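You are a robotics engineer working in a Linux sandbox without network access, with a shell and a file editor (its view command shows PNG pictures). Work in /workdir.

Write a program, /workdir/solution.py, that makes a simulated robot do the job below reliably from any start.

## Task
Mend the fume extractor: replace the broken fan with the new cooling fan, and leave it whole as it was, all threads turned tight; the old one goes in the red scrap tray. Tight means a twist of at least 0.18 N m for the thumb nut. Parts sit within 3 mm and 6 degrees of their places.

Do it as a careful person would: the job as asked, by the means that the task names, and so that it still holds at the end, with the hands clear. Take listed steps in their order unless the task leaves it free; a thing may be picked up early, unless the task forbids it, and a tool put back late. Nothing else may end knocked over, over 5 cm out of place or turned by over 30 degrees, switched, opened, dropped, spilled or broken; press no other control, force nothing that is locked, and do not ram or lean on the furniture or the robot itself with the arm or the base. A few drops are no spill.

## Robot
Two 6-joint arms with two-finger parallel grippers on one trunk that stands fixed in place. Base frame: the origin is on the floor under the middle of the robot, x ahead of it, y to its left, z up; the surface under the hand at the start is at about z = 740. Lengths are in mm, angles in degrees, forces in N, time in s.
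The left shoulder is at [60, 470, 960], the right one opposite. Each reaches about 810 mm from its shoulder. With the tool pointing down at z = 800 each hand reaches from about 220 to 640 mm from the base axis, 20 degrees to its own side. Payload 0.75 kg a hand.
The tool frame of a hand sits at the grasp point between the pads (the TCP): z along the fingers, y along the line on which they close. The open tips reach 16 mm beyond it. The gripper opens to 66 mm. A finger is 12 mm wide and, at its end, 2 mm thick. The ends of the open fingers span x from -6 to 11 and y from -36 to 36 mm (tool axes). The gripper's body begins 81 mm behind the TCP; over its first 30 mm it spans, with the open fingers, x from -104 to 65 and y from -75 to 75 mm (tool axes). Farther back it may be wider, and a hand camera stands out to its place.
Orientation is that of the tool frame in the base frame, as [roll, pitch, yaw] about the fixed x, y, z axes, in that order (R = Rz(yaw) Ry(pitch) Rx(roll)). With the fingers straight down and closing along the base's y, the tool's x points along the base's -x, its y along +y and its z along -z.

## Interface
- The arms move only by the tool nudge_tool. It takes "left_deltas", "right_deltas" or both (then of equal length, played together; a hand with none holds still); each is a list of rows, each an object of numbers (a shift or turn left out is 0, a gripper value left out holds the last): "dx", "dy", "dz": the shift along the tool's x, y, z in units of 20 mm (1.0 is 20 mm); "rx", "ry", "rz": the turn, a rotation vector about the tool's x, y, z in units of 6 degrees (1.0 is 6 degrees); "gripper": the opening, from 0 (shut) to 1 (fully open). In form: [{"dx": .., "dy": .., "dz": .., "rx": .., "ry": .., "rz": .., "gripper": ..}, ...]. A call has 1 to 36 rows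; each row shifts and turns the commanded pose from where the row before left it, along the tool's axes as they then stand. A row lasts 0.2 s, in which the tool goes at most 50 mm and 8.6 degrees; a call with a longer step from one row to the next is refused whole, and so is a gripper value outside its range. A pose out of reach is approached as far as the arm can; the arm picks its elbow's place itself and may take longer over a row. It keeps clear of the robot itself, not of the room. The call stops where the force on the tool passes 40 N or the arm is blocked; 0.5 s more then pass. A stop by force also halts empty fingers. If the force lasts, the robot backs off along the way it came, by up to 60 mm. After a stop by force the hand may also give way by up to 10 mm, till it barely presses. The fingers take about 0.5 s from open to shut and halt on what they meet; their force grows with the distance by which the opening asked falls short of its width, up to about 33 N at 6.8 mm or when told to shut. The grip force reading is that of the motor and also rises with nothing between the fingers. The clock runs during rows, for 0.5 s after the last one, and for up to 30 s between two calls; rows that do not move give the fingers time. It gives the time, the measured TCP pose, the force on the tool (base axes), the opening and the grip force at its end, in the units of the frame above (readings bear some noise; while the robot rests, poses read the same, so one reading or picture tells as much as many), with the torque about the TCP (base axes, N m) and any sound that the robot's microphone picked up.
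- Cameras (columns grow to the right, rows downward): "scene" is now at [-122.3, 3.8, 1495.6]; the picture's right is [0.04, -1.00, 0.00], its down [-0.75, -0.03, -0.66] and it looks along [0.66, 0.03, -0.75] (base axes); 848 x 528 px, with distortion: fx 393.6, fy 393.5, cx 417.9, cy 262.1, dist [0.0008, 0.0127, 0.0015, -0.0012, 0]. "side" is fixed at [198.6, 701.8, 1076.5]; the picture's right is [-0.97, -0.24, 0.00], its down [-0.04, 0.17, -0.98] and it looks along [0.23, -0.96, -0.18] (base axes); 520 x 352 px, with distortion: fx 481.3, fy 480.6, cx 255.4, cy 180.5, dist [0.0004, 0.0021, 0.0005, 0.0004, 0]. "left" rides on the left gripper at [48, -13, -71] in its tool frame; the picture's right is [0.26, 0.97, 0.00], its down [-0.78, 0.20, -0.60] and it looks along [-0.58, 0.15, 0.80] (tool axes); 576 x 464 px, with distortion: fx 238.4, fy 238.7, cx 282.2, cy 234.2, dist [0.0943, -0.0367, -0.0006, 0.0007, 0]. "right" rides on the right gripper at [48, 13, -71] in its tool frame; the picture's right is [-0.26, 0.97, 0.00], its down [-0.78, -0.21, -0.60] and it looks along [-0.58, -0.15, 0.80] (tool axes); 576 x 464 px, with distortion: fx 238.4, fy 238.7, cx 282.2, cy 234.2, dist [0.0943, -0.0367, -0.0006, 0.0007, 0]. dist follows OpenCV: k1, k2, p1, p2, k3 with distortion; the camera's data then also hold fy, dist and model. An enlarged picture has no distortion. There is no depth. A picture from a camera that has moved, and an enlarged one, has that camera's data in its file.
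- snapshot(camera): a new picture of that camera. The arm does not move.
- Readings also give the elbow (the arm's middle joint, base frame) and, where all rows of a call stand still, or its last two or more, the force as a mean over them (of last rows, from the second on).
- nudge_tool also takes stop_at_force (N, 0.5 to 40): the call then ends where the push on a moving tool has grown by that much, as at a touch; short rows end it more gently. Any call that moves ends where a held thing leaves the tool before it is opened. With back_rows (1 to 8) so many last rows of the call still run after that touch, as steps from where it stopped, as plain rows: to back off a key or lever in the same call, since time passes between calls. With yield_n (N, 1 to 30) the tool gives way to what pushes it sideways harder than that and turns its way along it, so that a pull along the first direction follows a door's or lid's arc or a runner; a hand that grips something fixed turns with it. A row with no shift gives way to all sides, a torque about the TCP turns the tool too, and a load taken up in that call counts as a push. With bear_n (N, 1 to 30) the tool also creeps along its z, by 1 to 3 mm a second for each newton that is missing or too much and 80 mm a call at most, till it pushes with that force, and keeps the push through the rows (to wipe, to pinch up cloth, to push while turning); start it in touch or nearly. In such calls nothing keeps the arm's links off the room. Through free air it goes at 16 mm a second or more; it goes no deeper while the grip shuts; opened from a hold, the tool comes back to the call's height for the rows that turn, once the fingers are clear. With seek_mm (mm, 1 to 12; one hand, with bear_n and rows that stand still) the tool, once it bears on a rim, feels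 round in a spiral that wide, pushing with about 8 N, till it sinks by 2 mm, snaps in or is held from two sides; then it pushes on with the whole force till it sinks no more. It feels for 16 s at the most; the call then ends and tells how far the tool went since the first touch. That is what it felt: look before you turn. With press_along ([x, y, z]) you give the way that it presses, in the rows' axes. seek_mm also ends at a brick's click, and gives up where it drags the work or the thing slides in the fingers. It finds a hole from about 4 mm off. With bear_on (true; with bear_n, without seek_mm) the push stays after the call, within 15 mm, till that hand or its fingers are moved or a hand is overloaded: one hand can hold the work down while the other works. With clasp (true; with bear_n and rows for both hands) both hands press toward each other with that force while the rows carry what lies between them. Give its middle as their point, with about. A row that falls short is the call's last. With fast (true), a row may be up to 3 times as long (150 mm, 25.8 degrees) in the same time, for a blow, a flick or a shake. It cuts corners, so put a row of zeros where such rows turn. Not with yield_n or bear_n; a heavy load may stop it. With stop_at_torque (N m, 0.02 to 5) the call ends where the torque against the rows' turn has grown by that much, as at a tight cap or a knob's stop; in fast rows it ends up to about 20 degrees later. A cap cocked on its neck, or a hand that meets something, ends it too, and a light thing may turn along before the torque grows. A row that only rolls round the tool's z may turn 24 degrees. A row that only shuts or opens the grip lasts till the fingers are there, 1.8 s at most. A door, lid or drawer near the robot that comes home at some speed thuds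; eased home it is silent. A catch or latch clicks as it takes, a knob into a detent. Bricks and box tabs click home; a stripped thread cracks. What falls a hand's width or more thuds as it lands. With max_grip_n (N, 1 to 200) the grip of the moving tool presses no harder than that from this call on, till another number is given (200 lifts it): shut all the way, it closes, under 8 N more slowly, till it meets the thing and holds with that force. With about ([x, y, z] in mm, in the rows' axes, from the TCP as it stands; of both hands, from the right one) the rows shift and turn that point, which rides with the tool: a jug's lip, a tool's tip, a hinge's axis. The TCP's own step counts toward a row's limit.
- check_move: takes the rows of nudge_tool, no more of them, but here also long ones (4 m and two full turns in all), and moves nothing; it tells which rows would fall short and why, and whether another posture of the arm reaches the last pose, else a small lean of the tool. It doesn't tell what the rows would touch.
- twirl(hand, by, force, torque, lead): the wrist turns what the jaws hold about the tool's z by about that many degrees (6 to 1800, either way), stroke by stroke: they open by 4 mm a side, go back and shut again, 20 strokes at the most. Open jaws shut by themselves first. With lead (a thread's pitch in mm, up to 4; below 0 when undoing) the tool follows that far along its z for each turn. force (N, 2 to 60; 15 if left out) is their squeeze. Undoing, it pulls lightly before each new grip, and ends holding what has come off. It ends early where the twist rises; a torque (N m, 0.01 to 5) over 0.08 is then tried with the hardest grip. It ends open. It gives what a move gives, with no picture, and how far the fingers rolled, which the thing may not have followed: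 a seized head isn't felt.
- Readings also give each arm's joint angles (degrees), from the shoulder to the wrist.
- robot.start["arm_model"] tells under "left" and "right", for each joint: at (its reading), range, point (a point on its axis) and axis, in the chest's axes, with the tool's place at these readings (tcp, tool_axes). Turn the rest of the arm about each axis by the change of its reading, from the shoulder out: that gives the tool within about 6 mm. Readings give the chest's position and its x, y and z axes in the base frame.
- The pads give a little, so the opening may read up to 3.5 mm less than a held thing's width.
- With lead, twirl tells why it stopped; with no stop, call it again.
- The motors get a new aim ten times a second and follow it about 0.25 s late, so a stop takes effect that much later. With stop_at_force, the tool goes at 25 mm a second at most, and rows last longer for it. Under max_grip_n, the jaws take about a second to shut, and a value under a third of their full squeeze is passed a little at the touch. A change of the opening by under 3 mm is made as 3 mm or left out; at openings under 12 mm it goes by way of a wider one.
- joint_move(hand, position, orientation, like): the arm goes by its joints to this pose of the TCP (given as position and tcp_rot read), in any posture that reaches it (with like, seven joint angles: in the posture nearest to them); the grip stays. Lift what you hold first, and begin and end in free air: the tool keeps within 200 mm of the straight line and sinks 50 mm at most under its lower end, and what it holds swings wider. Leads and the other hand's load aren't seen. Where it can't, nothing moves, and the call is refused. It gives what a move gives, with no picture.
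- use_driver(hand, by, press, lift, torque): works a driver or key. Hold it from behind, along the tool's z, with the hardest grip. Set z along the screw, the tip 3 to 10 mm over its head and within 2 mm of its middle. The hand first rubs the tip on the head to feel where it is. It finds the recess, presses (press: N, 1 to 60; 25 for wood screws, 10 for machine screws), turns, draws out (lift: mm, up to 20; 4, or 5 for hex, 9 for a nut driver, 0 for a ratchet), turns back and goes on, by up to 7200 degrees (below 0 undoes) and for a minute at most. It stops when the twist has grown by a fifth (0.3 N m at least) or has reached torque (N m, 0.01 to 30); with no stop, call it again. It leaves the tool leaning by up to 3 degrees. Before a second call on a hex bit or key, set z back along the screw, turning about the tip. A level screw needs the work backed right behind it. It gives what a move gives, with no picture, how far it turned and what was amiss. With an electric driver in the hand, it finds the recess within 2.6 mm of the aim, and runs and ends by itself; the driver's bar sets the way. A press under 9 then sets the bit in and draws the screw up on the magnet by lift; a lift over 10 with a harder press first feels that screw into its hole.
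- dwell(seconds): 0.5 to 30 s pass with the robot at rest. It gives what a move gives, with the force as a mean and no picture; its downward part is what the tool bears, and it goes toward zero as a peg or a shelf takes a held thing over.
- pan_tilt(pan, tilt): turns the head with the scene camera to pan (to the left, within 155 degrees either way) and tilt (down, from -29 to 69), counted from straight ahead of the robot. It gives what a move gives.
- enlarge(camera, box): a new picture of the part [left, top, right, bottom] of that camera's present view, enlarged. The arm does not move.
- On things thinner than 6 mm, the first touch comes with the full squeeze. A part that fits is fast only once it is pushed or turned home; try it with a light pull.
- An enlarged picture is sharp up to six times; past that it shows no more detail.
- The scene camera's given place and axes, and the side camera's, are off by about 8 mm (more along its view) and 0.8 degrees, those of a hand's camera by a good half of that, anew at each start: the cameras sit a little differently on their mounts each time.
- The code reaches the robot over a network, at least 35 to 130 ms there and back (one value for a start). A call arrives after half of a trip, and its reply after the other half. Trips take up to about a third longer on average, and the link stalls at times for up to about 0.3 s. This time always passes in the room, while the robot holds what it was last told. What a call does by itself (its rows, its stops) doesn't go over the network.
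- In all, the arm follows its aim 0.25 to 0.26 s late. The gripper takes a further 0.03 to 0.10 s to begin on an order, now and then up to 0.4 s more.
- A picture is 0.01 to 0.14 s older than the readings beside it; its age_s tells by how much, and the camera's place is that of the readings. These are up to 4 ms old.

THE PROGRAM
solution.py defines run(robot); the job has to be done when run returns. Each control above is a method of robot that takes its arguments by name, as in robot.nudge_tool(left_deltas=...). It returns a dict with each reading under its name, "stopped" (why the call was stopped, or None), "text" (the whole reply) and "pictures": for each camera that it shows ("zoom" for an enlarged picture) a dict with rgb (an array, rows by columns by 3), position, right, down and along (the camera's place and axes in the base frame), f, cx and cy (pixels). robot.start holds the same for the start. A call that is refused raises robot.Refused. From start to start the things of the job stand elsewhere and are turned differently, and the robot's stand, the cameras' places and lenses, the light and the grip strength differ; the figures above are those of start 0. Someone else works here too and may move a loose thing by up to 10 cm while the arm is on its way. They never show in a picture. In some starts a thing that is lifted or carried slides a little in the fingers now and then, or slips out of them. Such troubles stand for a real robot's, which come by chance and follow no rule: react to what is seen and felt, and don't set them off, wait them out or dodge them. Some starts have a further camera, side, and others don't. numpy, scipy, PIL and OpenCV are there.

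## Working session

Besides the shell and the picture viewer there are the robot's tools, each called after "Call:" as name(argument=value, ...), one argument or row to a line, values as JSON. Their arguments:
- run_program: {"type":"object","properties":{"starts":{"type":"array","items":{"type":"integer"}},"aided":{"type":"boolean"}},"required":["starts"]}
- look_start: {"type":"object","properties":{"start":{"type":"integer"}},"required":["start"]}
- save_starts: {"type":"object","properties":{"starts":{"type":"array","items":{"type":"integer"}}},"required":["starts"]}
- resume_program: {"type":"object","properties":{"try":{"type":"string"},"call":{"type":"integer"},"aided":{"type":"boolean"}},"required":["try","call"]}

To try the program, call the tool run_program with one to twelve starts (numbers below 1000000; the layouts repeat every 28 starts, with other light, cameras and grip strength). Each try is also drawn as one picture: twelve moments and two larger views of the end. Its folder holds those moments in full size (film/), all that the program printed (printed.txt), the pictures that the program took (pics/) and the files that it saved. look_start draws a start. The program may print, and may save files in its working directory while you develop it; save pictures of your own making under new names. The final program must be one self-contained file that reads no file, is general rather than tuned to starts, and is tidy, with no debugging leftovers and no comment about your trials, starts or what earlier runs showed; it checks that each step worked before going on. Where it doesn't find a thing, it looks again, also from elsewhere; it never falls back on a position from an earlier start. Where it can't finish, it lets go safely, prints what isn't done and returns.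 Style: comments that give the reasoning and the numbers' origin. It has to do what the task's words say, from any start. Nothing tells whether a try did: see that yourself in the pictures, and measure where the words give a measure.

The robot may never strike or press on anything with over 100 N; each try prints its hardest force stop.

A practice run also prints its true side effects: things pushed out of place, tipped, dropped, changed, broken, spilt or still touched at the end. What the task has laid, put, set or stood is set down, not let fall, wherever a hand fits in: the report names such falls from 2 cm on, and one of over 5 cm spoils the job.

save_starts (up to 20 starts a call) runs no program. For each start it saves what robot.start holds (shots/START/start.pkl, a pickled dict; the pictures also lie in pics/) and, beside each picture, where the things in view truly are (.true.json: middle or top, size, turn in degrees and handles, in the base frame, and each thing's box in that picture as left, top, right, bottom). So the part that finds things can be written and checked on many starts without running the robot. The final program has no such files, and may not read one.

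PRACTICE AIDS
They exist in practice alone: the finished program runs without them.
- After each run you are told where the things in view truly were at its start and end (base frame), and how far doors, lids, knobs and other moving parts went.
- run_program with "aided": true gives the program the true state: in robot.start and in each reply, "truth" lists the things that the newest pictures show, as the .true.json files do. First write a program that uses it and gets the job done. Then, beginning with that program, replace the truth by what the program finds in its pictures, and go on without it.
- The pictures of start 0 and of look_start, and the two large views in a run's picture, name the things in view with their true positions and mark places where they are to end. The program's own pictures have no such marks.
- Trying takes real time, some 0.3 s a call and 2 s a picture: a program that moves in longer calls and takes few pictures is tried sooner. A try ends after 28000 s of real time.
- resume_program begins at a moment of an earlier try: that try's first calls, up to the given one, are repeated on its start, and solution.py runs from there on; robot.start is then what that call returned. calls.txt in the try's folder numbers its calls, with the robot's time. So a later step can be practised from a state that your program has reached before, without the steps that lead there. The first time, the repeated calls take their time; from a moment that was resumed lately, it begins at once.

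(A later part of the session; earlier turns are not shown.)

```bash
cd /workdir/dev; wc -l p[0-9]_*.py h.py; cat p1_*.py p2_*.py
```

```text
    85 p1_geom.py
   325 p2_vision.py
    45 p3_kin.py
   175 p4_shapes.py
   297 p5_hand.py
   264 p6_bench.py
   189 p7_plan.py
   568 p8_job.py
    82 h.py
  2030 total
import itertools

import cv2
import numpy as np
from scipy.spatial import ConvexHull
from scipy.spatial.transform import Rotation

# ----------------------------------------------------------------------------------------------
# Frames. A pose is a 4 x 4 matrix; lengths are in mm, angles in degrees unless a name says "rad".
# ----------------------------------------------------------------------------------------------


def frame(rot=None, pos=(0, 0, 0)):
    T = np.eye(4)
    if rot is not None:
        T[:3, :3] = rot
    T[:3, 3] = pos
    return T


def shift(x=0.0, y=0.0, z=0.0):
    return frame(pos=(x, y, z))


def turn(axes, angles):
    return frame(Rotation.from_euler(axes, angles, degrees=True).as_matrix())


def upright(pos, yaw):
    return shift(*pos) @ turn("z", yaw)


def inv(T):
    return frame(T[:3, :3].T, -T[:3, :3].T @ T[:3, 3])


def apply(T, points):
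    return np.asarray(points, float) @ T[:3, :3].T + T[:3, 3]


def levelled(T, z):
    return upright((T[0, 3], T[1, 3], z), yaw_of(T))


def between(A, B, share):
    return frame((A @ untwist(share * twist(inv(A) @ B)))[:3, :3], A[:3, 3] + share * (B[:3, 3] - A[:3, 3]))


def twist(T):
    """A small pose as six numbers: its shift, then its rotation vector in radians."""
    return np.r_[T[:3, 3], Rotation.from_matrix(T[:3, :3]).as_rotvec()]


def untwist(v):
    return frame(Rotation.from_rotvec(v[3:]).as_matrix(), v[:3])


def yaw_of(T):
    return float(np.degrees(np.arctan2(T[1, 0], T[0, 0])))


def tilt_of(T):
    """Angle between the pose's z axis and the vertical, whichever way it points."""
    return float(np.degrees(np.arccos(min(1.0, abs(T[2, 2])))))


def angle_of(T):
    return float(np.degrees(np.linalg.norm(twist(T)[3:])))


def near(A, B, distance, angle):
    return norm(A[:3, 3] - B[:3, 3]) < distance and angle_of(inv(A) @ B) < angle


def wrap(angle, period=360.0):
    return (angle + period / 2) % period - period / 2


def norm(v):
    return float(np.linalg.norm(v))


def unit(v):
    v = np.asarray(v, float)
    return v / np.maximum(np.linalg.norm(v, axis=-1, keepdims=True), 1e-9)


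# ----------------------------------------------------------------------------------------------
# Pictures and the fitting of shapes to their edges
# ----------------------------------------------------------------------------------------------

# Each edge of a shape says how its inner side differs from its outer one, as weights on the
# logarithms of red, green and blue. Such differences don't depend on brightness or colour cast.
DARK = (-1 / 3, -1 / 3, -1 / 3)
LIGHT = (1 / 3, 1 / 3, 1 / 3)
DULL = (0.0, 0.0, -1.0)  # black against grey as well as against blue
BLUE = (-1.0, 0.0, 1.0)
WARM = (1.0, 0.0, -1.0)
YELLOW = (0.4, 0.6, -1.0)
RED = (1.0, -1.0, 0.0)
UP = np.array([0.0, 0.0, 1.0])


class View:
    """One picture with its lens and the best guess of its camera's pose."""

    def __init__(self, picture):
        self.rgb = np.asarray(picture["rgb"])
        self.f = np.array([picture["f"], picture.get("fy", picture["f"])], float)
        self.c = np.array([picture["cx"], picture["cy"]], float)
        self.dist = np.array(picture["dist"] if picture.get("dist") is not None else [0] * 5, float)
        axes = np.stack([picture["right"], picture["down"], picture["along"]], 1)
        self.pose = frame(Rotation.from_matrix(axes).as_matrix(), picture["position"])
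        self.smooth = cv2.GaussianBlur(self.rgb.astype(np.float32), (0, 0), 0.8)
        self.size = np.array(self.rgb.shape[1::-1], float)
        self.hiders = []  # (shape, pose in the camera's frame) of what may stand in the way

    def lens(self, points):
        """Pixels of points that are given in the camera's frame."""
        z = np.maximum(points[..., 2], 1.0)
        x, y = np.clip(points[..., 0] / z, -2, 2), np.clip(points[..., 1] / z, -2, 2)
        k1, k2, p1, p2, k3 = self.dist
        r2 = np.minimum(x * x + y * y, 2.6)  # the polynomial folds back outside the picture
        s = 1 + r2 * (k1 + r2 * (k2 + r2 * k3))
        u = x * s + 2 * p1 * x * y + p2 * (r2 + 2 * x * x)
        v = y * s + p1 * (r2 + 2 * y * y) + 2 * p2 * x * y
        return np.stack([u, v], -1) * self.f + self.c

    def project(self, points):
        return self.lens(apply(inv(self.pose), points))

    def box(self, points, margin):
        pixels = self.project(np.reshape(points, (-1, 3)))
        return np.r_[np.maximum(pixels.min(0) - margin, 0), np.minimum(pixels.max(0) + margin, self.size)]

    def rays(self, pixels):
        """Directions in the camera's frame."""
        K = np.array([[self.f[0], 0, self.c[0]], [0, self.f[1], self.c[1]], [0, 0, 1]])
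        xy = cv2.undistortPoints(np.asarray(pixels, float).reshape(-1, 1, 2), K, self.dist)[:, 0]
        return np.c_[xy, np.ones(len(xy))]

    def on_level(self, pixels, z):
        rays = self.rays(pixels) @ self.pose[:3, :3].T
        return self.pose[:3, 3] + rays * ((z - self.pose[2, 3]) / np.minimum(rays[:, 2], -1e-3))[:, None]

    def inside(self, pixels, margin=0.0):
        return np.all((pixels >= margin) & (pixels <= self.size - 1 - margin), axis=-1)

    def hidden(self, points):
        """Which of these points (in the camera's frame) lie behind something that is known."""
        hidden = np.zeros(len(points), bool)
        for other, place in self.hiders:
            hidden |= other.hides(inv(place)[:3, 3], apply(inv(place), points), 0.0)
        return hidden

    def shows(self, points):
        points = apply(inv(self.pose), points)
        return (points[:, 2] > 15) & self.inside(self.lens(points), 1) & ~self.hidden(points)

    def tones(self, points):
        """Logarithms of red, green and blue where these points lie; 12 keeps the grain in black down."""
        return np.log(self.colours(self.project(points)) + 12)

    def colours(self, pixels):
        pixels = np.asarray(pixels, np.float32)
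        grid = pixels.reshape(-1, pixels.shape[-2], 2)
        out = cv2.remap(self.smooth, grid, None, cv2.INTER_LINEAR, borderMode=cv2.BORDER_REPLICATE)
        return out.reshape(pixels.shape[:-1] + (3,))


def outline(half_x, half_y, radius, step, centre=(0, 0)):
    """Points and outward normals round a rectangle with rounded corners (or round a circle)."""
    points, normals = [], []
    for k, (sx, sy) in enumerate(((1, 1), (-1, 1), (-1, -1), (1, -1))):
        corner = np.array([sx * (half_x - radius), sy * (half_y - radius)])
        count = max(2, int(round(radius * np.pi / 2 / step)))
        for a in (k + (np.arange(count) + 0.5) / count) * np.pi / 2:
            normals.append([np.cos(a), np.sin(a)])
            points.append(corner + radius * np.array(normals[-1]))
        side = np.array([np.cos((k + 1) * np.pi / 2), np.sin((k + 1) * np.pi / 2)])
        length = 2 * ((half_y if k % 2 else half_x) - radius)
        count = int(round(length / step))
        for s in (np.arange(count) + 0.5) / max(count, 1) * length:
            normals.append(side)
            points.append(corner + radius * side + s * np.array([-side[1], side[0]]))
    return np.array(points) + centre, np.array(normals)


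def along_line(start, end, step):
    count = max(1, int(round(norm(np.subtract(end, start)) / step)))
    return np.add(start, np.outer((np.arange(count) + 0.5) / count, np.subtract(end, start)))


class Shape:
    """The edges by which a thing is known in a picture, and the convex blocks that it fills."""

    def __init__(self):
        # A row: point, direction, a step to the inner side, the normal of the face on that side,
        # the contrast, and how many mm the true edge may lie off the drawn one.
        self.edges = np.zeros((0, 16))
        # The same for round bars, with their radius as a 17th number: their two side lines
        # depend on where they are seen from.
        self.rods = np.zeros((0, 17))
        self.blocks = []  # each a set of planes: outward normal and distance
        self.tops = np.zeros((0, 3))  # points on its upper faces, which a hand must keep clear of

    def add(self, points, along, inward, face, contrast, slack):
        columns = [np.broadcast_to(c, (len(points), 3)) for c in (points, along, inward, face, contrast)]
        self.edges = np.vstack([self.edges, np.hstack(columns + [np.full((len(points), 1), slack)])])

    def ring(self, half_x, half_y, radius, z, contrast, side="top", centre=(0, 0), step=4.0, slack=0.1):
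        """A level outline. Its inner side is the flat "top", or the wall "above" or "below" it.

        A "rim" is that part of a top's outline which stands against the background."""
        xy, out = outline(half_x, half_y, radius, step, centre)
        out = np.c_[out, np.zeros(len(out))]
        inward, face = {"top": (-out, UP), "rim": (-out, -out), "above": (UP, out), "below": (-UP, out)}[side]
        self.add(np.c_[xy, np.full(len(xy), z)], np.cross(UP, out), inward, face, contrast, slack)

    def circle(self, radius, z, contrast, side="top", centre=(0, 0), step=3.0, slack=0.1):
        self.ring(radius, radius, radius, z, contrast, side, centre, step, slack)

    def line(self, start, end, inward, face, contrast, step=3.0, slack=0.1):
        self.add(along_line(start, end, step), unit(np.subtract(end, start)), unit(inward), unit(face), contrast, slack)

    def rod(self, start, end, radius, contrast, step=3.0, slack=0.1):
        points = along_line(start, end, step)
        rest = np.r_[unit(np.subtract(end, start)), np.zeros(6), contrast, slack, radius]
        self.rods = np.vstack([self.rods, np.c_[points, np.tile(rest, (len(points), 1))]])

    def block(self, half_x, half_y, radius, z0, z1, centre=(0, 0)):
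        a = np.arange(16) * np.pi / 8
        out = np.c_[np.cos(a), np.sin(a)]
        reach = np.abs(out) @ [half_x - radius, half_y - radius] + radius + out @ np.array(centre, float)
        self.blocks.append(np.vstack([np.c_[out, np.zeros(16), reach], [0, 0, 1, z1], [0, 0, -1, -z0]]))
        for inset in np.arange(0, min(half_x, half_y), 14.0):
            xy = outline(half_x - inset, half_y - inset, max(radius - inset, 0), 12.0, centre)[0]
            self.tops = np.vstack([self.tops, np.c_[xy, np.full(len(xy), z1)]])

    def hull(self, points):
        self.blocks.append(np.unique(ConvexHull(points).equations.round(6), axis=0) * [1, 1, 1, -1])

    def grown(self, by):
        """Its blocks alone, larger by so many mm all round."""
        shape = Shape()
        shape.blocks = [planes + [0, 0, 0, by] for planes in self.blocks]
        return shape

    def clearance(self, poses, points):
        """For each of its poses, about how far its blocks stay from the points."""
        if len(points) == 0:
            return np.full(len(poses), np.inf)
        local = (points - poses[:, None, :3, 3]) @ poses[:, :3, :3]
        return np.min([(local @ planes[:, :3].T - planes[:, 3]).max(2).min(1) for planes in self.blocks], 0)

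    def joined(self, other, pose=np.eye(4)):
        """This shape with another one that stands at `pose` in it."""
        both, edges, rods = Shape(), other.edges.copy(), other.rods.copy()
        for rows in (edges, rods):
            rows[:, :12] = (rows[:, :12].reshape(-1, 3) @ pose[:3, :3].T).reshape(-1, 12)
            rows[:, :3] += pose[:3, 3]
        both.edges, both.rods = np.vstack([self.edges, edges]), np.vstack([self.rods, rods])
        both.blocks = self.blocks + [(planes * [1, 1, 1, -1]) @ inv(pose) * [1, 1, 1, -1] for planes in other.blocks]
        both.tops = np.vstack([self.tops, apply(pose, other.tops)])
        return both

    def edges_from(self, eye):
        rows = [self.edges]
        to_eye, along, radius = eye - self.rods[:, :3], self.rods[:, 3:6], self.rods[:, 16:]
        across = to_eye - along * np.sum(to_eye * along, 1, keepdims=True)
        near = np.minimum(radius / np.maximum(np.linalg.norm(across, axis=1, keepdims=True), 1e-6), 0.9)
        for sign in (-1, 1):
            out = near * unit(across) + sign * np.sqrt(1 - near ** 2) * np.cross(along, unit(across))
            rows.append(np.c_[self.rods[:, :3] + radius * out, along, -out, unit(across), self.rods[:, 12:16]])
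        rows = np.vstack(rows)
        # a face that is seen at under 7 degrees is too narrow to give a clean edge
        return rows[np.sum(unit(eye - rows[:, :3]) * rows[:, 9:12], 1) > 0.12]

    def hides(self, eye, points, grown):
        """Which points can't be seen from the eye, with the blocks grown by so many mm."""
        hidden = np.zeros(len(points), bool)
        for planes in self.blocks:
            room = planes[:, 3] + grown - points @ planes[:, :3].T
            rate = (eye - points) @ planes[:, :3].T
            t = room / np.where(np.abs(rate) < 1e-9, 1e-9, rate)
            enter = np.max(np.where(rate < -1e-9, t, 0), 1)
            leave = np.min(np.where(rate < -1e-9, 1, t), 1)
            hidden |= enter < np.minimum(leave, 1)
        return hidden


def visible_edges(view, shape, seen, margin=3.0):
    """The shape's edges that the view shows when the shape stands at `seen` in the camera's frame.

    Gives their points in the camera's frame, their pixels, their normals in the picture (pointing
    to the inner side), contrasts and slacks."""
    eye = inv(seen)[:3, 3]
    rows = shape.edges_from(eye)
    rows = rows[~shape.hides(eye, rows[:, :3], -0.35)]
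    points = apply(seen, rows[:, :3])
    pixels = view.lens(points)
    keep = (points[:, 2] > 15) & view.inside(pixels, margin) & ~view.hidden(points)
    rows, points, pixels = rows[keep], points[keep], pixels[keep]
    along = unit(view.lens(points + 0.1 * rows[:, 3:6] @ seen[:3, :3].T) - pixels)
    inward = view.lens(points + 0.1 * rows[:, 6:9] @ seen[:3, :3].T) - pixels
    normals = np.c_[-along[:, 1], along[:, 0]]
    normals *= np.where(np.sum(normals * inward, 1) < 0, -1, 1)[:, None]
    return points, pixels, normals, rows[:, 12:15], rows[:, 15]


def edge_candidates(view, pixels, normals, contrasts, reach):
    """Up to three edges of the right kind within `reach` pixels along each normal.

    Gives their offsets in pixels and their strengths (0 where there is none)."""
    span = int(np.ceil(reach)) + 4
    steps = np.arange(-span, span + 1.0)
    along = np.c_[-normals[:, 1], normals[:, 0]]
    line = pixels[:, None] + steps[:, None] * normals[:, None]
    colour = sum(view.colours(line + k * along[:, None]) for k in (-1.2, 0, 1.2)) / 3
    tone = np.einsum("nsc,nc->ns", np.log(colour + 12), contrasts)
    rise = np.zeros_like(tone)
    rise[:, 2:-2] = tone[:, 4:] - tone[:, :-4]
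    # The place comes from the plain colour gradient, since the logarithm would pull it to the dark side.
    slope = np.zeros_like(tone)
    slope[:, 1:-1] = np.linalg.norm(colour[:, 2:] - colour[:, :-2], axis=2)
    peak = np.zeros(tone.shape, bool)
    peak[:, 1:-1] = (slope[:, 1:-1] >= slope[:, :-2]) & (slope[:, 1:-1] > slope[:, 2:])
    strength = np.where(peak & (rise > 0.09) & (np.abs(steps) <= span - 4) & view.inside(line, 1), rise, 0)
    best = np.clip(np.argsort(-strength, 1)[:, :3], 1, 2 * span - 1)
    before, at, after = (np.take_along_axis(slope, best + k, 1) for k in (-1, 0, 1))
    fraction = np.clip(0.5 * (before - after) / np.minimum(before - 2 * at + after, -1e-6), -0.5, 0.5)
    strength = np.take_along_axis(strength, best, 1)
    return steps[best] + fraction, np.where(strength > 0.3 * strength[:, :1], strength, 0)


class Fit:
    """What a fit found: the pose, the share of visible edges that matched, and its firmness."""

    def __init__(self, pose, share=0.0, count=0, information=np.zeros((6, 6))):
        self.pose, self.share, self.count, self.information = pose, share, count, information


def fit_shape(view, shape, guess, spread, reaches, prior=None):
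    """Move the shape from `guess` (base frame) till its edges lie on those in the view.

    spread: how far (three mm, three degrees, in the shape's axes) the pose may lie from `prior`.
    reaches: how many mm around each edge is searched, round by round."""
    pose, prior = guess, guess if prior is None else prior
    stiffness = np.diag(1 / np.maximum(np.r_[spread[:3], np.radians(spread[3:])], 1e-4) ** 2)
    for reach in reaches:
        seen = inv(view.pose) @ pose
        points, pixels, normals, contrasts, slack = visible_edges(view, shape, seen)
        if len(points) < 12:
            return Fit(pose)
        scale = view.f[0] / np.median(points[:, 2])
        window, noise = max(reach * scale, 2.5), np.hypot(0.35, slack * scale)
        offsets, strengths = edge_candidates(view, pixels, normals, contrasts, window)
        local = apply(inv(seen), points)
        moves = [np.broadcast_to(e, local.shape) for e in np.eye(3)] + [np.cross(e, local) / 50 for e in np.eye(3)]
        slopes = [np.sum((view.lens(points + 0.05 * m @ seen[:3, :3].T) - pixels) * normals, 1) / 0.05 for m in moves]
        slopes = np.stack(slopes, 1) * [1, 1, 1, 50, 50, 50]
        step, away = np.zeros(6), twist(inv(prior) @ pose)
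        for width in (1.0, 0.7, 0.5, 0.35, 0.25):
            # Each sample pulls toward its nearest candidate, the less the farther off that is.
            limit = np.maximum(window * width * 1.3, 3.5 * noise)
            misses = np.where(strengths > 0, offsets - (slopes @ step)[:, None], 1e6)
            miss = np.take_along_axis(misses, np.argmin(np.abs(misses), 1)[:, None], 1)[:, 0]
            weights = np.maximum(1 - (miss / limit) ** 2, 0) ** 2 / np.maximum(noise, limit / 5) ** 2
            weights *= 0.25  # neighbouring samples share their errors
            information = slopes.T @ (weights[:, None] * slopes)
            step += np.linalg.solve(information + stiffness, slopes.T @ (weights * miss) - stiffness @ (away + step))
        pose = pose @ untwist(step)
    matched = np.abs(miss) < 3 * noise
    return Fit(pose, float(matched.mean()), int(matched.sum()), information)


def slide_shape(view, shape, guess, reach):
    """Slide the shape's picture by up to `reach` mm to where most edges fit; gives pose and score."""
    seen = inv(view.pose) @ guess
    points, pixels, normals, contrasts, _ = visible_edges(view, shape, seen)
    if len(points) < 8:
        return guess, 0.0
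    pick = np.linspace(0, len(points) - 1, min(len(points), 160)).astype(int)
    pixels, normals, contrasts = pixels[pick], normals[pick], contrasts[pick]
    middle = points.mean(0)
    scale = view.f[0] / middle[2]
    gap = max(2.0, reach * scale / 14)
    steps = np.arange(-14, 15) * min(gap, reach * scale / 14)
    slides = np.stack(np.meshgrid(steps, steps), -1).reshape(-1, 2)
    at = pixels[:, None] + slides
    rise = np.log((view.colours(at + gap * normals[:, None]) + 12) / (view.colours(at - gap * normals[:, None]) + 12))
    scores = np.clip(np.einsum("nsc,nc->ns", rise, contrasts), -0.3, 0.5).mean(0) / 0.5
    best = np.argmax(scores)
    before, after = unit(view.rays(view.lens(middle) + np.array([[0, 0], slides[best]])))
    return view.pose @ untwist(np.r_[0, 0, 0, np.cross(before, after)]) @ seen, float(scores[best])


def sight(view, plain, full, guess, reach, spread, tries=12):
    """Fit a shape that may be up to `reach` mm from the guess: right there, else roughly first.

    Parallel edges can trap a fit, so a poor one is tried again from starts scattered within the spread."""
    fine, scatter = (3, 2, 1.5, 0.8, 0.6), np.random.default_rng(0)
    fits = [fit_shape(view, full, guess, spread, fine)]
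    for k in range(tries):
        if max(fit.share for fit in fits) < (0.88 if k < 6 else 0.75):
            start = guess @ untwist((k > 1) * scatter.normal(0, 0.6, 6) * np.r_[spread[:3], np.radians(spread[3:])])
            start = slide_shape(view, plain, start, reach)[0] if k else start
            rough = fit_shape(view, plain, start, spread, (6, 4, 3, 2) if reach > 6 else (3, 2))
            fits.append(fit_shape(view, full, rough.pose, spread, fine, start if k < 2 else rough.pose))
    return max(fits, key=lambda fit: fit.share - 0.004 * norm(fit.pose[:3, 3] - guess[:3, 3]) - 0.008 * angle_of(inv(guess) @ fit.pose))
```

```bash
cd /workdir/dev; cat p3_*.py p4_*.py
```

```text
# ----------------------------------------------------------------------------------------------
# Arm kinematics
# ----------------------------------------------------------------------------------------------


class Chain:
    """Forward and inverse kinematics of one arm, from robot.start["arm_model"]."""

    def __init__(self, model, chest):
        self.used = [k for k, (low, high) in enumerate(model["range"]) if high > low]
        self.home = np.array(model["at"], float)[self.used]
        self.range = np.array(model["range"], float)[self.used]
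        self.points = apply(chest, np.array(model["point"], float)[self.used])
        self.axes = unit(np.array(model["axis"], float)[self.used] @ chest[:3, :3].T)
        axes = Rotation.from_matrix(np.array(model["tool_axes"], float).T).as_matrix()
        self.tool = chest @ frame(axes, model["tcp"])

    def joints(self, q):
        """The tool's pose, and each joint's point and axis."""
        turns = Rotation.from_rotvec(self.axes * np.radians(q - self.home)[:, None]).as_matrix()
        T, points, axes = np.eye(4), [], []
        for rot, point, axis in zip(turns, self.points, self.axes):
            points.append(apply(T, point))
            axes.append(T[:3, :3] @ axis)
            T = T @ frame(rot, point - rot @ point)
        return T @ self.tool, np.array(points), np.array(axes)

    def pose(self, q):
        return self.joints(q)[0]

    def solve(self, goal, q):
        """Joint angles near q that give this pose, or None where there are none."""
        q = np.array(q, float)
        for _ in range(60):
            T, points, axes = self.joints(q)
            miss = np.r_[goal[:3, 3] - T[:3, 3], 200 * twist(goal @ inv(T))[3:]]
            if norm(miss) < 0.01:
                return q
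            J = np.vstack([np.cross(axes, T[:3, 3] - points).T, 200 * axes.T])
            step = np.degrees(np.linalg.solve(J.T @ J + np.eye(6), J.T @ miss))
            q += step * min(1.0, 20 / max(np.abs(step).max(), 1e-9))
            q = np.clip(q, self.range[:, 0], self.range[:, 1])
        return None


# ----------------------------------------------------------------------------------------------
# The things. Sizes were measured in close pictures. Each frame has its origin under the middle
# of the thing, z up, and x along its length.
# ----------------------------------------------------------------------------------------------

BOARD_Z = 748.0  # the bench at 740 and the 8 mm parts board on it
DECK_Z = 40.0  # top of the extractor's base, where the fans and the shroud stand
STACK_H = 47.0  # shroud 24, filter 13, grille 10
STUD_X, STUD_TOP = 65.0, 99.0
FAN_X, FAN_H = 25.5, 20.0
SIDES = (-1, 1)
SQUARE = ((1, 1), (-1, 1), (-1, -1), (1, -1))
NUT_H, NUT_R = 14.0, 12.5
TRAY_FLOOR = 4.0
BOARD_HALF = np.array([320.0, 150.0])
TIP = 16.0  # the fingertips reach this far beyond the TCP
PAD = np.array([2.5, 0.0, 9.0])  # the middle of the patch where a finger touches, in the tool frame


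def make_base():
    shape = Shape()
    # a 180 x 84 mm box with edges rounded to 4 mm
    for z in (36.0, 5.0):
        for s in (-1, 1):
            shape.rod((-86, 38 * s, z), (86, 38 * s, z), 4, BLUE, 4, 0.15 if z > 20 else 0.7)
            shape.rod((86 * s, -38, z), (86 * s, 38, z), 4, BLUE, 4, 0.15 if z > 20 else 0.7)
    corners = [(86 * sx, 38 * sy, z) for sx in (-1, 1) for sy in (-1, 1) for z in (5.0, 36.0)]
    for low, high in zip(corners[::2], corners[1::2]):
        shape.rod(low, high, 4, BLUE, 4, 0.15)
    shape.block(90, 42, 4, 0, DECK_Z)
    ways = unit([w for w in np.ndindex(3, 3, 3) if w != (1, 1, 1)] - np.ones(3))
    shape.blocks[0] = np.c_[ways, np.max(ways @ np.transpose(corners), 1) + 3.9]
    for side in SIDES:
        shape.circle(21.5, DECK_Z, DULL, centre=(side * FAN_X, 0))  # the vent under a fan
        shape.block(3, 3, 3, DECK_Z, STUD_TOP, centre=(side * STUD_X, 0))
    return shape


def make_layer(height, contrast, side="top"):
    """What shroud, filter and grille have in common: the outline, and the holes for the studs."""
    shape = Shape()
    shape.ring(76, 29, 5.7, height, contrast, side, slack=0.15)
    for s in SIDES:
        shape.circle(3.35, height, DARK, centre=(s * STUD_X, 0), step=1.8)
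    shape.block(76, 29, 5.7, 0, height)
    return shape


def make_shroud():
    shape = make_layer(24, WARM, "rim")
    shape.ring(76, 29, 5.7, 0, WARM, "above", slack=0.15)
    for side in SIDES:
        shape.circle(22.25, 24, DARK, centre=(side * FAN_X, 0))
    return shape


def make_filter():
    shape = make_layer(13, LIGHT)
    shape.ring(53.6, 24.7, 1.5, 13, DARK, slack=0.2)
    return shape


def make_grille(slots=True):
    shape = make_layer(10, BLUE, "rim")
    shape.ring(76, 29, 5.7, 0, BLUE, "above", slack=0.15)
    add_slots(shape, 10, slots)
    return shape


def add_slots(shape, z, wanted):
    for k in range(12 if wanted else 0):
        shape.ring(2.87, 22.76, 2.87, z, DARK, centre=((k - 5.5) * 8.594, 0), step=6)


def make_stack(slots=True):
    """Shroud, filter and grille, one on the other."""
    shape = Shape()
    shape.ring(76, 29, 5.7, 0, WARM, "above", slack=0.15)
    shape.ring(76, 29, 5.7, 24, WARM, "below")
    shape.ring(76, 29, 5.7, 37, BLUE, "above")
    shape.ring(76, 29, 5.7, STACK_H, BLUE, slack=0.15)
    add_slots(shape, STACK_H, slots)
    shape.block(76, 29, 5.7, 0, STACK_H)
    return shape


def make_nut():
    shape = Shape()
    shape.circle(NUT_R, NUT_H, YELLOW, step=2)
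    shape.circle(3.3, NUT_H, DARK, step=1.3)
    shape.rod((0, 0, 4), (0, 0, NUT_H), NUT_R, YELLOW, 2, 0.25)
    shape.block(NUT_R - 0.2, NUT_R - 0.2, NUT_R - 0.2, 3, NUT_H)
    return shape


def make_fan(white=True):
    shape = Shape()
    shape.ring(25, 25, 3.5, FAN_H, DULL, "rim", step=3)
    shape.ring(25, 25, 3.5, FAN_H, DARK, "below", step=3)
    shape.ring(25, 25, 3.5, 0, DARK, "above", step=3, slack=0.3)
    shape.circle(23.05, FAN_H, DARK, step=3)
    for sx, sy in SQUARE:
        shape.circle(2.0, FAN_H, DARK, centre=(20 * sx, 20 * sy), step=1.2)
        shape.rod((21.5 * sx, 21.5 * sy, 1), (21.5 * sx, 21.5 * sy, FAN_H - 1), 3.5, DULL)
    if white:
        shape.circle(10.25, 18.25, LIGHT, slack=0.2)
    shape.block(25, 25, 3.5, 0, 18.25)
    return shape


def make_tray():
    shape = Shape()
    shape.ring(55, 50, 9, 30, RED, "rim", step=5, slack=0.6)
    shape.ring(54, 49, 9, 0, RED, "above", step=5, slack=1.2)
    for sx, sy in SQUARE:
        shape.rod((46 * sx, 41 * sy, 3), (46 * sx, 41 * sy, 27), 8.7, RED, 5, 1.0)
    shape.block(54, 49, 9, 0, TRAY_FLOOR)
    for s in SIDES:
        shape.block(2, 47, 2, 0, 29.5, centre=(52.5 * s, 0))
        shape.block(52, 2, 2, 0, 29.5, centre=(0, 47.5 * s))
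    return shape


def make_board():
    """The parts board, which is less green than the mat; its frame lies in its top face."""
    shape = Shape()
    shape.ring(*BOARD_HALF, 12, 0, RED, "rim", step=12, slack=0.3)
    shape.ring(*BOARD_HALF, 12, -8, RED, "above", step=12, slack=0.5)
    return shape


def make_fingers(gap):
    """The outline of both fingers as their own camera sees it, in the tool frame."""
    shape = Shape()
    for s in (-1, 1):
        def at(x, y, z):
            return np.array([x, s * (gap / 2 + y), z])
        face = (48, 0, -71)
        shape.line(at(7.9, 3.0, 14), at(12.75, 13.3, -10), (0, -s, 0), face, DARK, 2, 0.05)
        shape.line(at(6.0, -0.08, TIP), at(-0.8, -0.08, TIP), (0, s, -1), face, DARK, 0.6, 0.05)
        shape.line(at(-3.0, 0.12, 14), at(-13.05, 2.86, -14), (1, s, 0), face, DARK, 2, 0.05)
    return shape


def make_jaws(gap):
    """Blocks a little larger than the fingers."""
    shape = Shape()
    for s in SIDES:
        rims = ((TIP + 0.7, -3, 8.3, -0.7, 3), (-14, -14.5, 15, 2, 16.5), (-32, -21, 20, 3.5, 25))
        shape.hull([(x, s * (gap / 2 + y), z) for z, *xy in rims for x in xy[:2] for y in xy[2:]])
        shape.hull([(x, s * (gap / 2 + y), z) for x in (-25, 27) for y in (2, 32) for z in (-32, -81)])
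    return shape


def make_gripper():
    """The gripper's body as the robot's data give it, and a housing round its camera."""
    shape = Shape()
    shape.hull([(x, y, z) for x in (-104, 65) for y in (-75, 75) for z in (-81, -230)])
    shape.hull([(x, y, z) for x in (25, 75) for y in (-35, 35) for z in (-52, -110)])
    return shape


def nut_seat(side, lift=0.0):
    return shift(side * STUD_X, 0, DECK_Z + STACK_H + lift)


def fan_seat(side, lift=0.0):
    return shift(side * FAN_X, 0, DECK_Z + lift)


BASE, STACK, PLAIN_STACK, NUT = make_base(), make_stack(), make_stack(False), make_nut()
WHITE_FAN, ANY_FAN, TRAY, BOARD, GRIPPER = make_fan(), make_fan(False), make_tray(), make_board(), make_gripper()
STACK_SEAT = shift(z=DECK_Z)
```

```bash
cd /workdir/dev; cat p5_*.py
```

```text
# ----------------------------------------------------------------------------------------------
# One arm: where it truly is, and how it gets somewhere
# ----------------------------------------------------------------------------------------------

DOWN = turn("y", 180)  # the tool pointing down, its camera on the -x side
ROW_KEYS = ("dx", "dy", "dz", "rx", "ry", "rz")
ARM, WRIST = 605.0, 199.7  # from the shoulder to the wrist when stretched, and from there to the TCP
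# Degrees by which each joint stays behind its command, measured by moving to and fro at 500 mm
# of reach: SAG whichever way it moved, DRAG in the way it moved.
SAG = np.array([0.0, -1.25, -0.37, 0.0, 0.0, 0.0])
DRAG = np.array([0.11, 0.93, 0.48, 0.17, 0.24, 0.12])
STIFFNESS = np.array([200.0, 200.0, 200.0, 40.0, 40.0, 10.0])  # N m per radian


class Trouble(Exception):
    """A step did not go as planned."""


class Link:
    """The robot with its latest readings."""

    def __init__(self, robot):
        self.robot, self.state = robot, robot.start

    def call(self, name, **arguments):
        try:
            reply = getattr(self.robot, name)(**arguments)
        except self.robot.Refused as refusal:
            raise Trouble(f"{name} was refused: {refusal}") from None
        if "left_position" in reply:
            self.state = reply
        return reply

    def picture(self, camera, box=None):
        if box is None:
            return View(self.call("snapshot", camera=camera)["pictures"][camera])
        return View(self.call("enlarge", camera=camera, box=[int(round(b)) for b in box])["pictures"]["zoom"])


class Hand:
    def __init__(self, link, name):
        self.link, self.name, self.side = link, name, 1 if name == "left" else -1
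        start = link.state
        chest = frame(np.array(start["chest axes"], float).T, start["chest position"])
        self.chain = Chain(start["arm_model"][name], chest)
        self.aim = self.chain.home.copy()  # the commanded pose, as joint angles
        self.mount = shift(48, -13 * self.side, -71) @ turn("xyz", [-36.64, 0, 90 - 14.84 * self.side])
        # The true pose is that of the readings with six joint offsets (radians) and a shift (mm).
        self.error = np.zeros(9)
        self.doubt = np.diag(np.r_[np.radians([0.6, 0.6, 0.8, 2, 2, 3]), 15, 15, 6] ** 2)
        self.fixed_at = self.angles()
        self.sag, self.drag = np.zeros(6), np.ones(6)  # how this arm differs from SAG and DRAG
        self.heading = np.zeros(6)  # which way each joint is being pulled
        self.camera = View(start["pictures"][name])

    def read(self, what):
        return self.link.state[f"{self.name}_{what}"]

    def angles(self):
        return np.array(self.read("joint angles"), float)[self.chain.used]

    def fine_angles(self):
        """The joint angles that go with the pose reading, which is the finer one in position."""
        q = self.chain.solve(self.reading(), self.angles())
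        return self.angles() if q is None else q

    def gap(self):
        return float(self.read("finger_gap"))

    def reading(self):
        return shift(*self.read("position")) @ turn("xyz", self.read("tcp_rot"))

    def pose(self):
        """Where the tool truly is."""
        q = self.angles()
        true = shift(*self.error[6:]) @ self.chain.pose(q + np.degrees(self.error[:6]))
        return true @ inv(self.chain.pose(q)) @ self.reading()

    def wrist(self, goals):
        """The way from the shoulder to the wrist, for one pose of the tool or many."""
        return goals[..., :3, 3] - WRIST * goals[..., :3, 2] - self.error[6:] - self.chain.points[1]

    def bearing(self, goals):
        wrist = self.wrist(goals)
        return np.degrees(np.arctan2(wrist[..., 1], wrist[..., 0]))

    def posture(self, goals):
        """About how far the wrist is bent down and its last joint is turned from the middle.

        Upper arm and forearm are nearly of one length, which tells the forearm's way."""
        wrist = self.wrist(goals)
        across, stretch = unit(np.cross(UP, wrist)), np.minimum(np.linalg.norm(wrist, axis=-1, keepdims=True) / ARM, 1)
        forearm = stretch * unit(wrist) + np.sqrt(1 - stretch ** 2) * np.cross(across, unit(wrist))
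        hinge = np.cross(forearm, goals[..., :3, 2])
        bend = np.arctan2(np.sum(hinge * across, -1), np.sum(forearm * goals[..., :3, 2], -1))
        roll = np.arctan2(-np.sum(hinge * goals[..., :3, 0], -1), np.sum(hinge * goals[..., :3, 1], -1))
        return np.degrees(bend), np.degrees(roll)

    def slack(self, goals):
        """By how many mm the wrist stays within the stretched arm's length."""
        return ARM - np.linalg.norm(self.wrist(goals), axis=-1)

    def drawn_in(self, goal, slack):
        """The goal, moved level toward the shoulder as far as it takes to have that slack."""
        wrist = self.wrist(goal)
        beyond = norm(wrist[:2]) - np.sqrt((ARM - slack) ** 2 - wrist[2] ** 2)
        return shift(*-max(beyond, 0) * unit(wrist[:2])) @ goal

    def solve(self, goal):
        """The joint readings at which the tool is truly at `goal`."""
        guess = [-self.side * self.bearing(goal), 15, 75, 0, 90, np.clip(self.side * self.posture(goal)[1], -170, 170)]
        q = self.chain.solve(shift(*-self.error[6:]) @ goal, guess) if self.slack(goal) > 3 else None
        if q is not None:
            q -= np.degrees(self.error[:6])
            if np.all((q > self.chain.range[:, 0] + 1) & (q < self.chain.range[:, 1] - 1)):
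                return q
        raise Trouble(f"the {self.name} hand can't reach {np.round(goal[:3, 3])}")

    def rows(self, start, end):
        """The rows from one command to the next, each with the command that it ends at."""
        rolls = np.allclose(start[:5], end[:5], atol=1e-9)
        most = 23.5 if rolls else 8.0  # a row may turn by 8.6 degrees, or roll by 24, and go 50 mm
        for count in itertools.count(max(1, int(np.ceil(np.abs(end - start).max() / most)))):
            aims = np.linspace(start, end, count + 1)
            poses = [self.chain.pose(q) for q in aims]
            steps = np.array([twist(inv(before) @ after) for before, after in zip(poses, poses[1:])])
            steps[:, 3:] = np.degrees(steps[:, 3:])
            if all(norm(step[:3]) < 45 and norm(step[3:]) < most + 0.1 for step in steps):
                rows = [dict(zip(ROW_KEYS, (step / [20, 20, 20, 6, 6, 6]).tolist())) for step in steps]
                return [({"rz": row["rz"]} if rolls else row, aim) for row, aim in zip(rows, aims[1:])]

    def play(self, path, opening=None, **options):
        """Command joint angles one after the other; a lone number in the path is a gap for the fingers.

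        opening: a gap that they take on the way. Tells whether an asked-for stop on torque came."""
        plan, aim, self.heading = [], self.aim, np.zeros(6)
        for end in path:
            plan += [({"gripper": min(end / 66, 1.0)}, aim)] if np.isscalar(end) else self.rows(aim, end)
            aim = plan[-1][1]
        if opening is not None:
            plan[0][0]["gripper"] = opening / 66
        for first in range(0, len(plan), 36):
            rows, aims = zip(*plan[first:first + 36])
            stopped = self.link.call("nudge_tool", **{f"{self.name}_deltas": list(rows)}, **options)["stopped"]
            self.aim = aims[-1]
            if stopped:
                self.rebase()
                if "torque" in stopped and "stop_at_torque" in options:
                    return True
                raise Trouble(f"the {self.name} hand was stopped: {stopped}")
        return False

    def line(self, start, end, step):
        """Joint angles along a straight line, in steps that fit a row."""
        A, B = self.chain.pose(start), self.chain.pose(end)
        poses = [self.chain.pose(q) for q in np.linspace(start, end, 5)]
        turned = sum(angle_of(inv(a) @ b) for a, b in zip(poses, poses[1:]))
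        count = max(1, int(np.ceil(max(norm(B[:3, 3] - A[:3, 3]) / step, turned / 7.0))))
        path = []
        for share in np.arange(1, count + 1) / count:
            q = start + share * (end - start)
            straight = self.chain.solve(frame(self.chain.pose(q)[:3, :3], A[:3, 3] + share * (B[:3, 3] - A[:3, 3])), q)
            path.append(q if straight is None else straight)
        return path

    def friction(self, q):
        """A joint comes to rest short of its command: by a sag, plus a drag in the way it moved."""
        _, points, _ = self.chain.joints(q)
        load = norm((points[4] - points[1])[:2]) / 500  # the shoulder's grows with the arm's lever
        return SAG * [1, load, 1, 1, 1, 1] + self.sag, DRAG * [1, load, 1, 1, 1, 1] * self.drag

    def rest(self):
        """The command that holds the arm where it is, with no joint pulling."""
        q = self.fine_angles()
        return q + self.friction(q)[0]

    def pushing(self, q, force):
        """What to add to the command so that the tool pushes with this force (N, base axes)."""
        T, points, axes = self.chain.joints(q)
        return np.degrees(np.cross(axes, T[:3, 3] - points) @ force / 1000 / STIFFNESS)

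    def rebase(self):
        """Rows only add to the last command, so set that to a known pose."""
        self.aim = self.rest()
        pose = self.chain.pose(self.aim)
        self.link.call("joint_move", hand=self.name, position=pose[:3, 3].tolist(),
                       orientation=Rotation.from_matrix(pose[:3, :3]).as_euler("xyz", degrees=True).tolist(),
                       like=[float(a) for a in self.read("joint angles")])

    def move(self, *goals, opening=None, step=30.0, force=None):
        """Go along straight lines, each joint commanded ahead by what its friction holds back.

        force: what the tool is to push with. Without one it touches nothing, so a miss tells of friction."""
        path, aims = [self.fine_angles()], []
        for goal in goals:
            first = len(path) - 1
            path += self.line(path[-1], self.solve(goal), step)
            for k in range(first + 1, len(path)):
                sag, drag = self.friction(path[k])
                heading = np.clip((path[k] - path[max(first, k - 8)]) / 0.08, -1, 1)
                aims.append(path[k] + sag + heading * drag + (0 if force is None else self.pushing(path[k], force)))
        self.play(aims + aims[-1:], opening)
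        self.heading = np.trunc(heading)
        if force is None:
            short = np.clip(path[-1] - self.fine_angles(), -DRAG, DRAG)
            self.sag += 0.2 * short
            self.drag = np.clip(self.drag + 0.1 * heading * short / DRAG, 0.5, 1.6)

    def miss(self, goal):
        return self.pose()[:3, 3] - goal[:3, 3]

    def creep(self, change):
        """Turn the joints by small angles. One that goes on as before keeps its lag, so friction doesn't matter."""
        q, way = self.fine_angles(), np.sign(change) * (np.abs(change) > 0.02)
        sag, drag = self.friction(q)
        heading = np.where(way == 0, self.heading, way)
        self.play([np.where(way == 0, self.aim, np.where(way == self.heading, self.aim, q + sag + 0.7 * way * drag) + change)] * 2)
        self.heading = heading

    def trim(self, pose, goal, sink=0.0):
        """Bring a pose that rides with the tool to the goal, sideways and in yaw, and `sink` mm down.

        The wrist does the former, since its short lever gives the finest steps, and the shoulder the latter."""
        _, points, axes = self.chain.joints(self.fine_angles())
        slopes = np.vstack([np.radians(np.cross(axes, pose[:3, 3] - self.error[6:] - points)).T, axes[:, 2]])
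        change = np.array([0, -sink / slopes[2, 1], 0, 0, 0, 0])
        miss = np.r_[pose[:3, 3] - goal[:3, 3], np.degrees(twist(pose @ inv(goal))[5])] + slopes @ change
        change[3:] = np.linalg.solve(slopes[[0, 1, 3], 3:], -miss[[0, 1, 3]])
        self.creep(change)

    def place(self, goal, step=8.0, within=0.8, height=1.5, tries=4):
        """Move, and correct till the tool is so near sideways and in height."""
        for _ in range(tries):
            miss = self.miss(goal)
            if abs(miss[2]) > height or norm(miss[:2]) > 2.5 or angle_of(inv(goal) @ self.pose()) > 2:
                self.move(goal, step=step)
            elif norm(miss[:2]) > within:
                self.trim(self.pose(), goal)

    def seek(self):
        """Press the load straight down and feel round in a small spiral till it sinks."""
        self.link.call("nudge_tool", **{f"{self.name}_deltas": [{"dz": 0.0}] * 4}, bear_n=6, seek_mm=3,
                       press_along=(-self.reading()[2, :3]).tolist())
        self.rebase()

    def rolled(self, aim, angle):
        """The command that rolls the tool about its z; a positive angle tightens a thread."""
        return aim - [0, 0, 0, 0, 0, self.side * angle]

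    def view(self, box=None):
        view = self.link.picture(self.name, box)
        view.pose = self.pose() @ self.mount
        view.hiders = [(make_jaws(self.gap()), inv(self.mount))]
        return view

    def close_view(self, points):
        """An enlarged picture that holds these points."""
        self.camera.pose = self.pose() @ self.mount
        return self.view(self.camera.box(points, 14))

    def find_fingers(self):
        """Learn how the camera sits on its mount from where it sees the open fingers."""
        view, fingers = self.view([150, 110, 430, 300]), make_fingers(self.gap())
        view.pose, view.hiders = self.mount, []
        fits = [fit_shape(view, fingers, slide_shape(view, fingers, shift(z=depth), 13)[0], [5, 5, 5, 0.4, 0.4, 0.4],
                          (4, 3, 2, 1, 0.6, 0.5), np.eye(4)) for depth in range(-9, 10, 3)]
        fit = max(fits, key=lambda fit: fit.share)
        if fit.share < 0.8:  # one finger alone gives up to two thirds
            raise Trouble(f"the {self.name} hand's camera does not show its fingers well")
        self.mount = inv(fit.pose) @ self.mount

    def fix(self, view, expected, doubt, fit):
        """A thing was expected here, within `doubt` (three mm, three degrees), and seen at fit.pose.

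        Shares the difference between the arm's error and the thing (a Kalman step); gives its new pose."""
        q = self.angles()
        moved = min(1.0, 0.15 + np.abs(q - self.fixed_at).max() / 25)
        # The joints' play and sag change with the posture; the wrist's play is about 1.3 degrees.
        self.doubt += np.diag(np.r_[np.radians([0.25, 0.25, 0.3, 0.7, 0.7, 0.5]), 1, 1, 1] ** 2) * moved ** 2
        _, points, axes = self.chain.joints(q + np.degrees(self.error[:6]))
        back = expected[:3, :3].T
        slopes = np.zeros((6, 9))
        slopes[:3, :6] = back @ np.cross(axes, expected[:3, 3] - self.error[6:] - points).T
        slopes[3:, :6] = back @ axes.T
        slopes[:3, 6:] = back
        loose = np.diag(np.r_[doubt[:3], np.radians(doubt[3:])] ** 2)
        weight = fit.information @ np.linalg.inv(np.eye(6) + loose @ fit.information)
        self.doubt = np.linalg.inv(np.linalg.inv(self.doubt) + slopes.T @ weight @ slopes)
        seen, before, step = inv(view.pose) @ fit.pose, self.error.copy(), np.zeros(9)
        for _ in range(4):
            miss = twist(inv(expected) @ self.pose() @ self.mount @ seen) - slopes @ step
            step = -self.doubt @ slopes.T @ weight @ miss
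            self.error = before + step
        self.fixed_at, view.pose = q, self.pose() @ self.mount
        return expected @ untwist(loose @ weight @ twist(inv(expected) @ view.pose @ seen))
```

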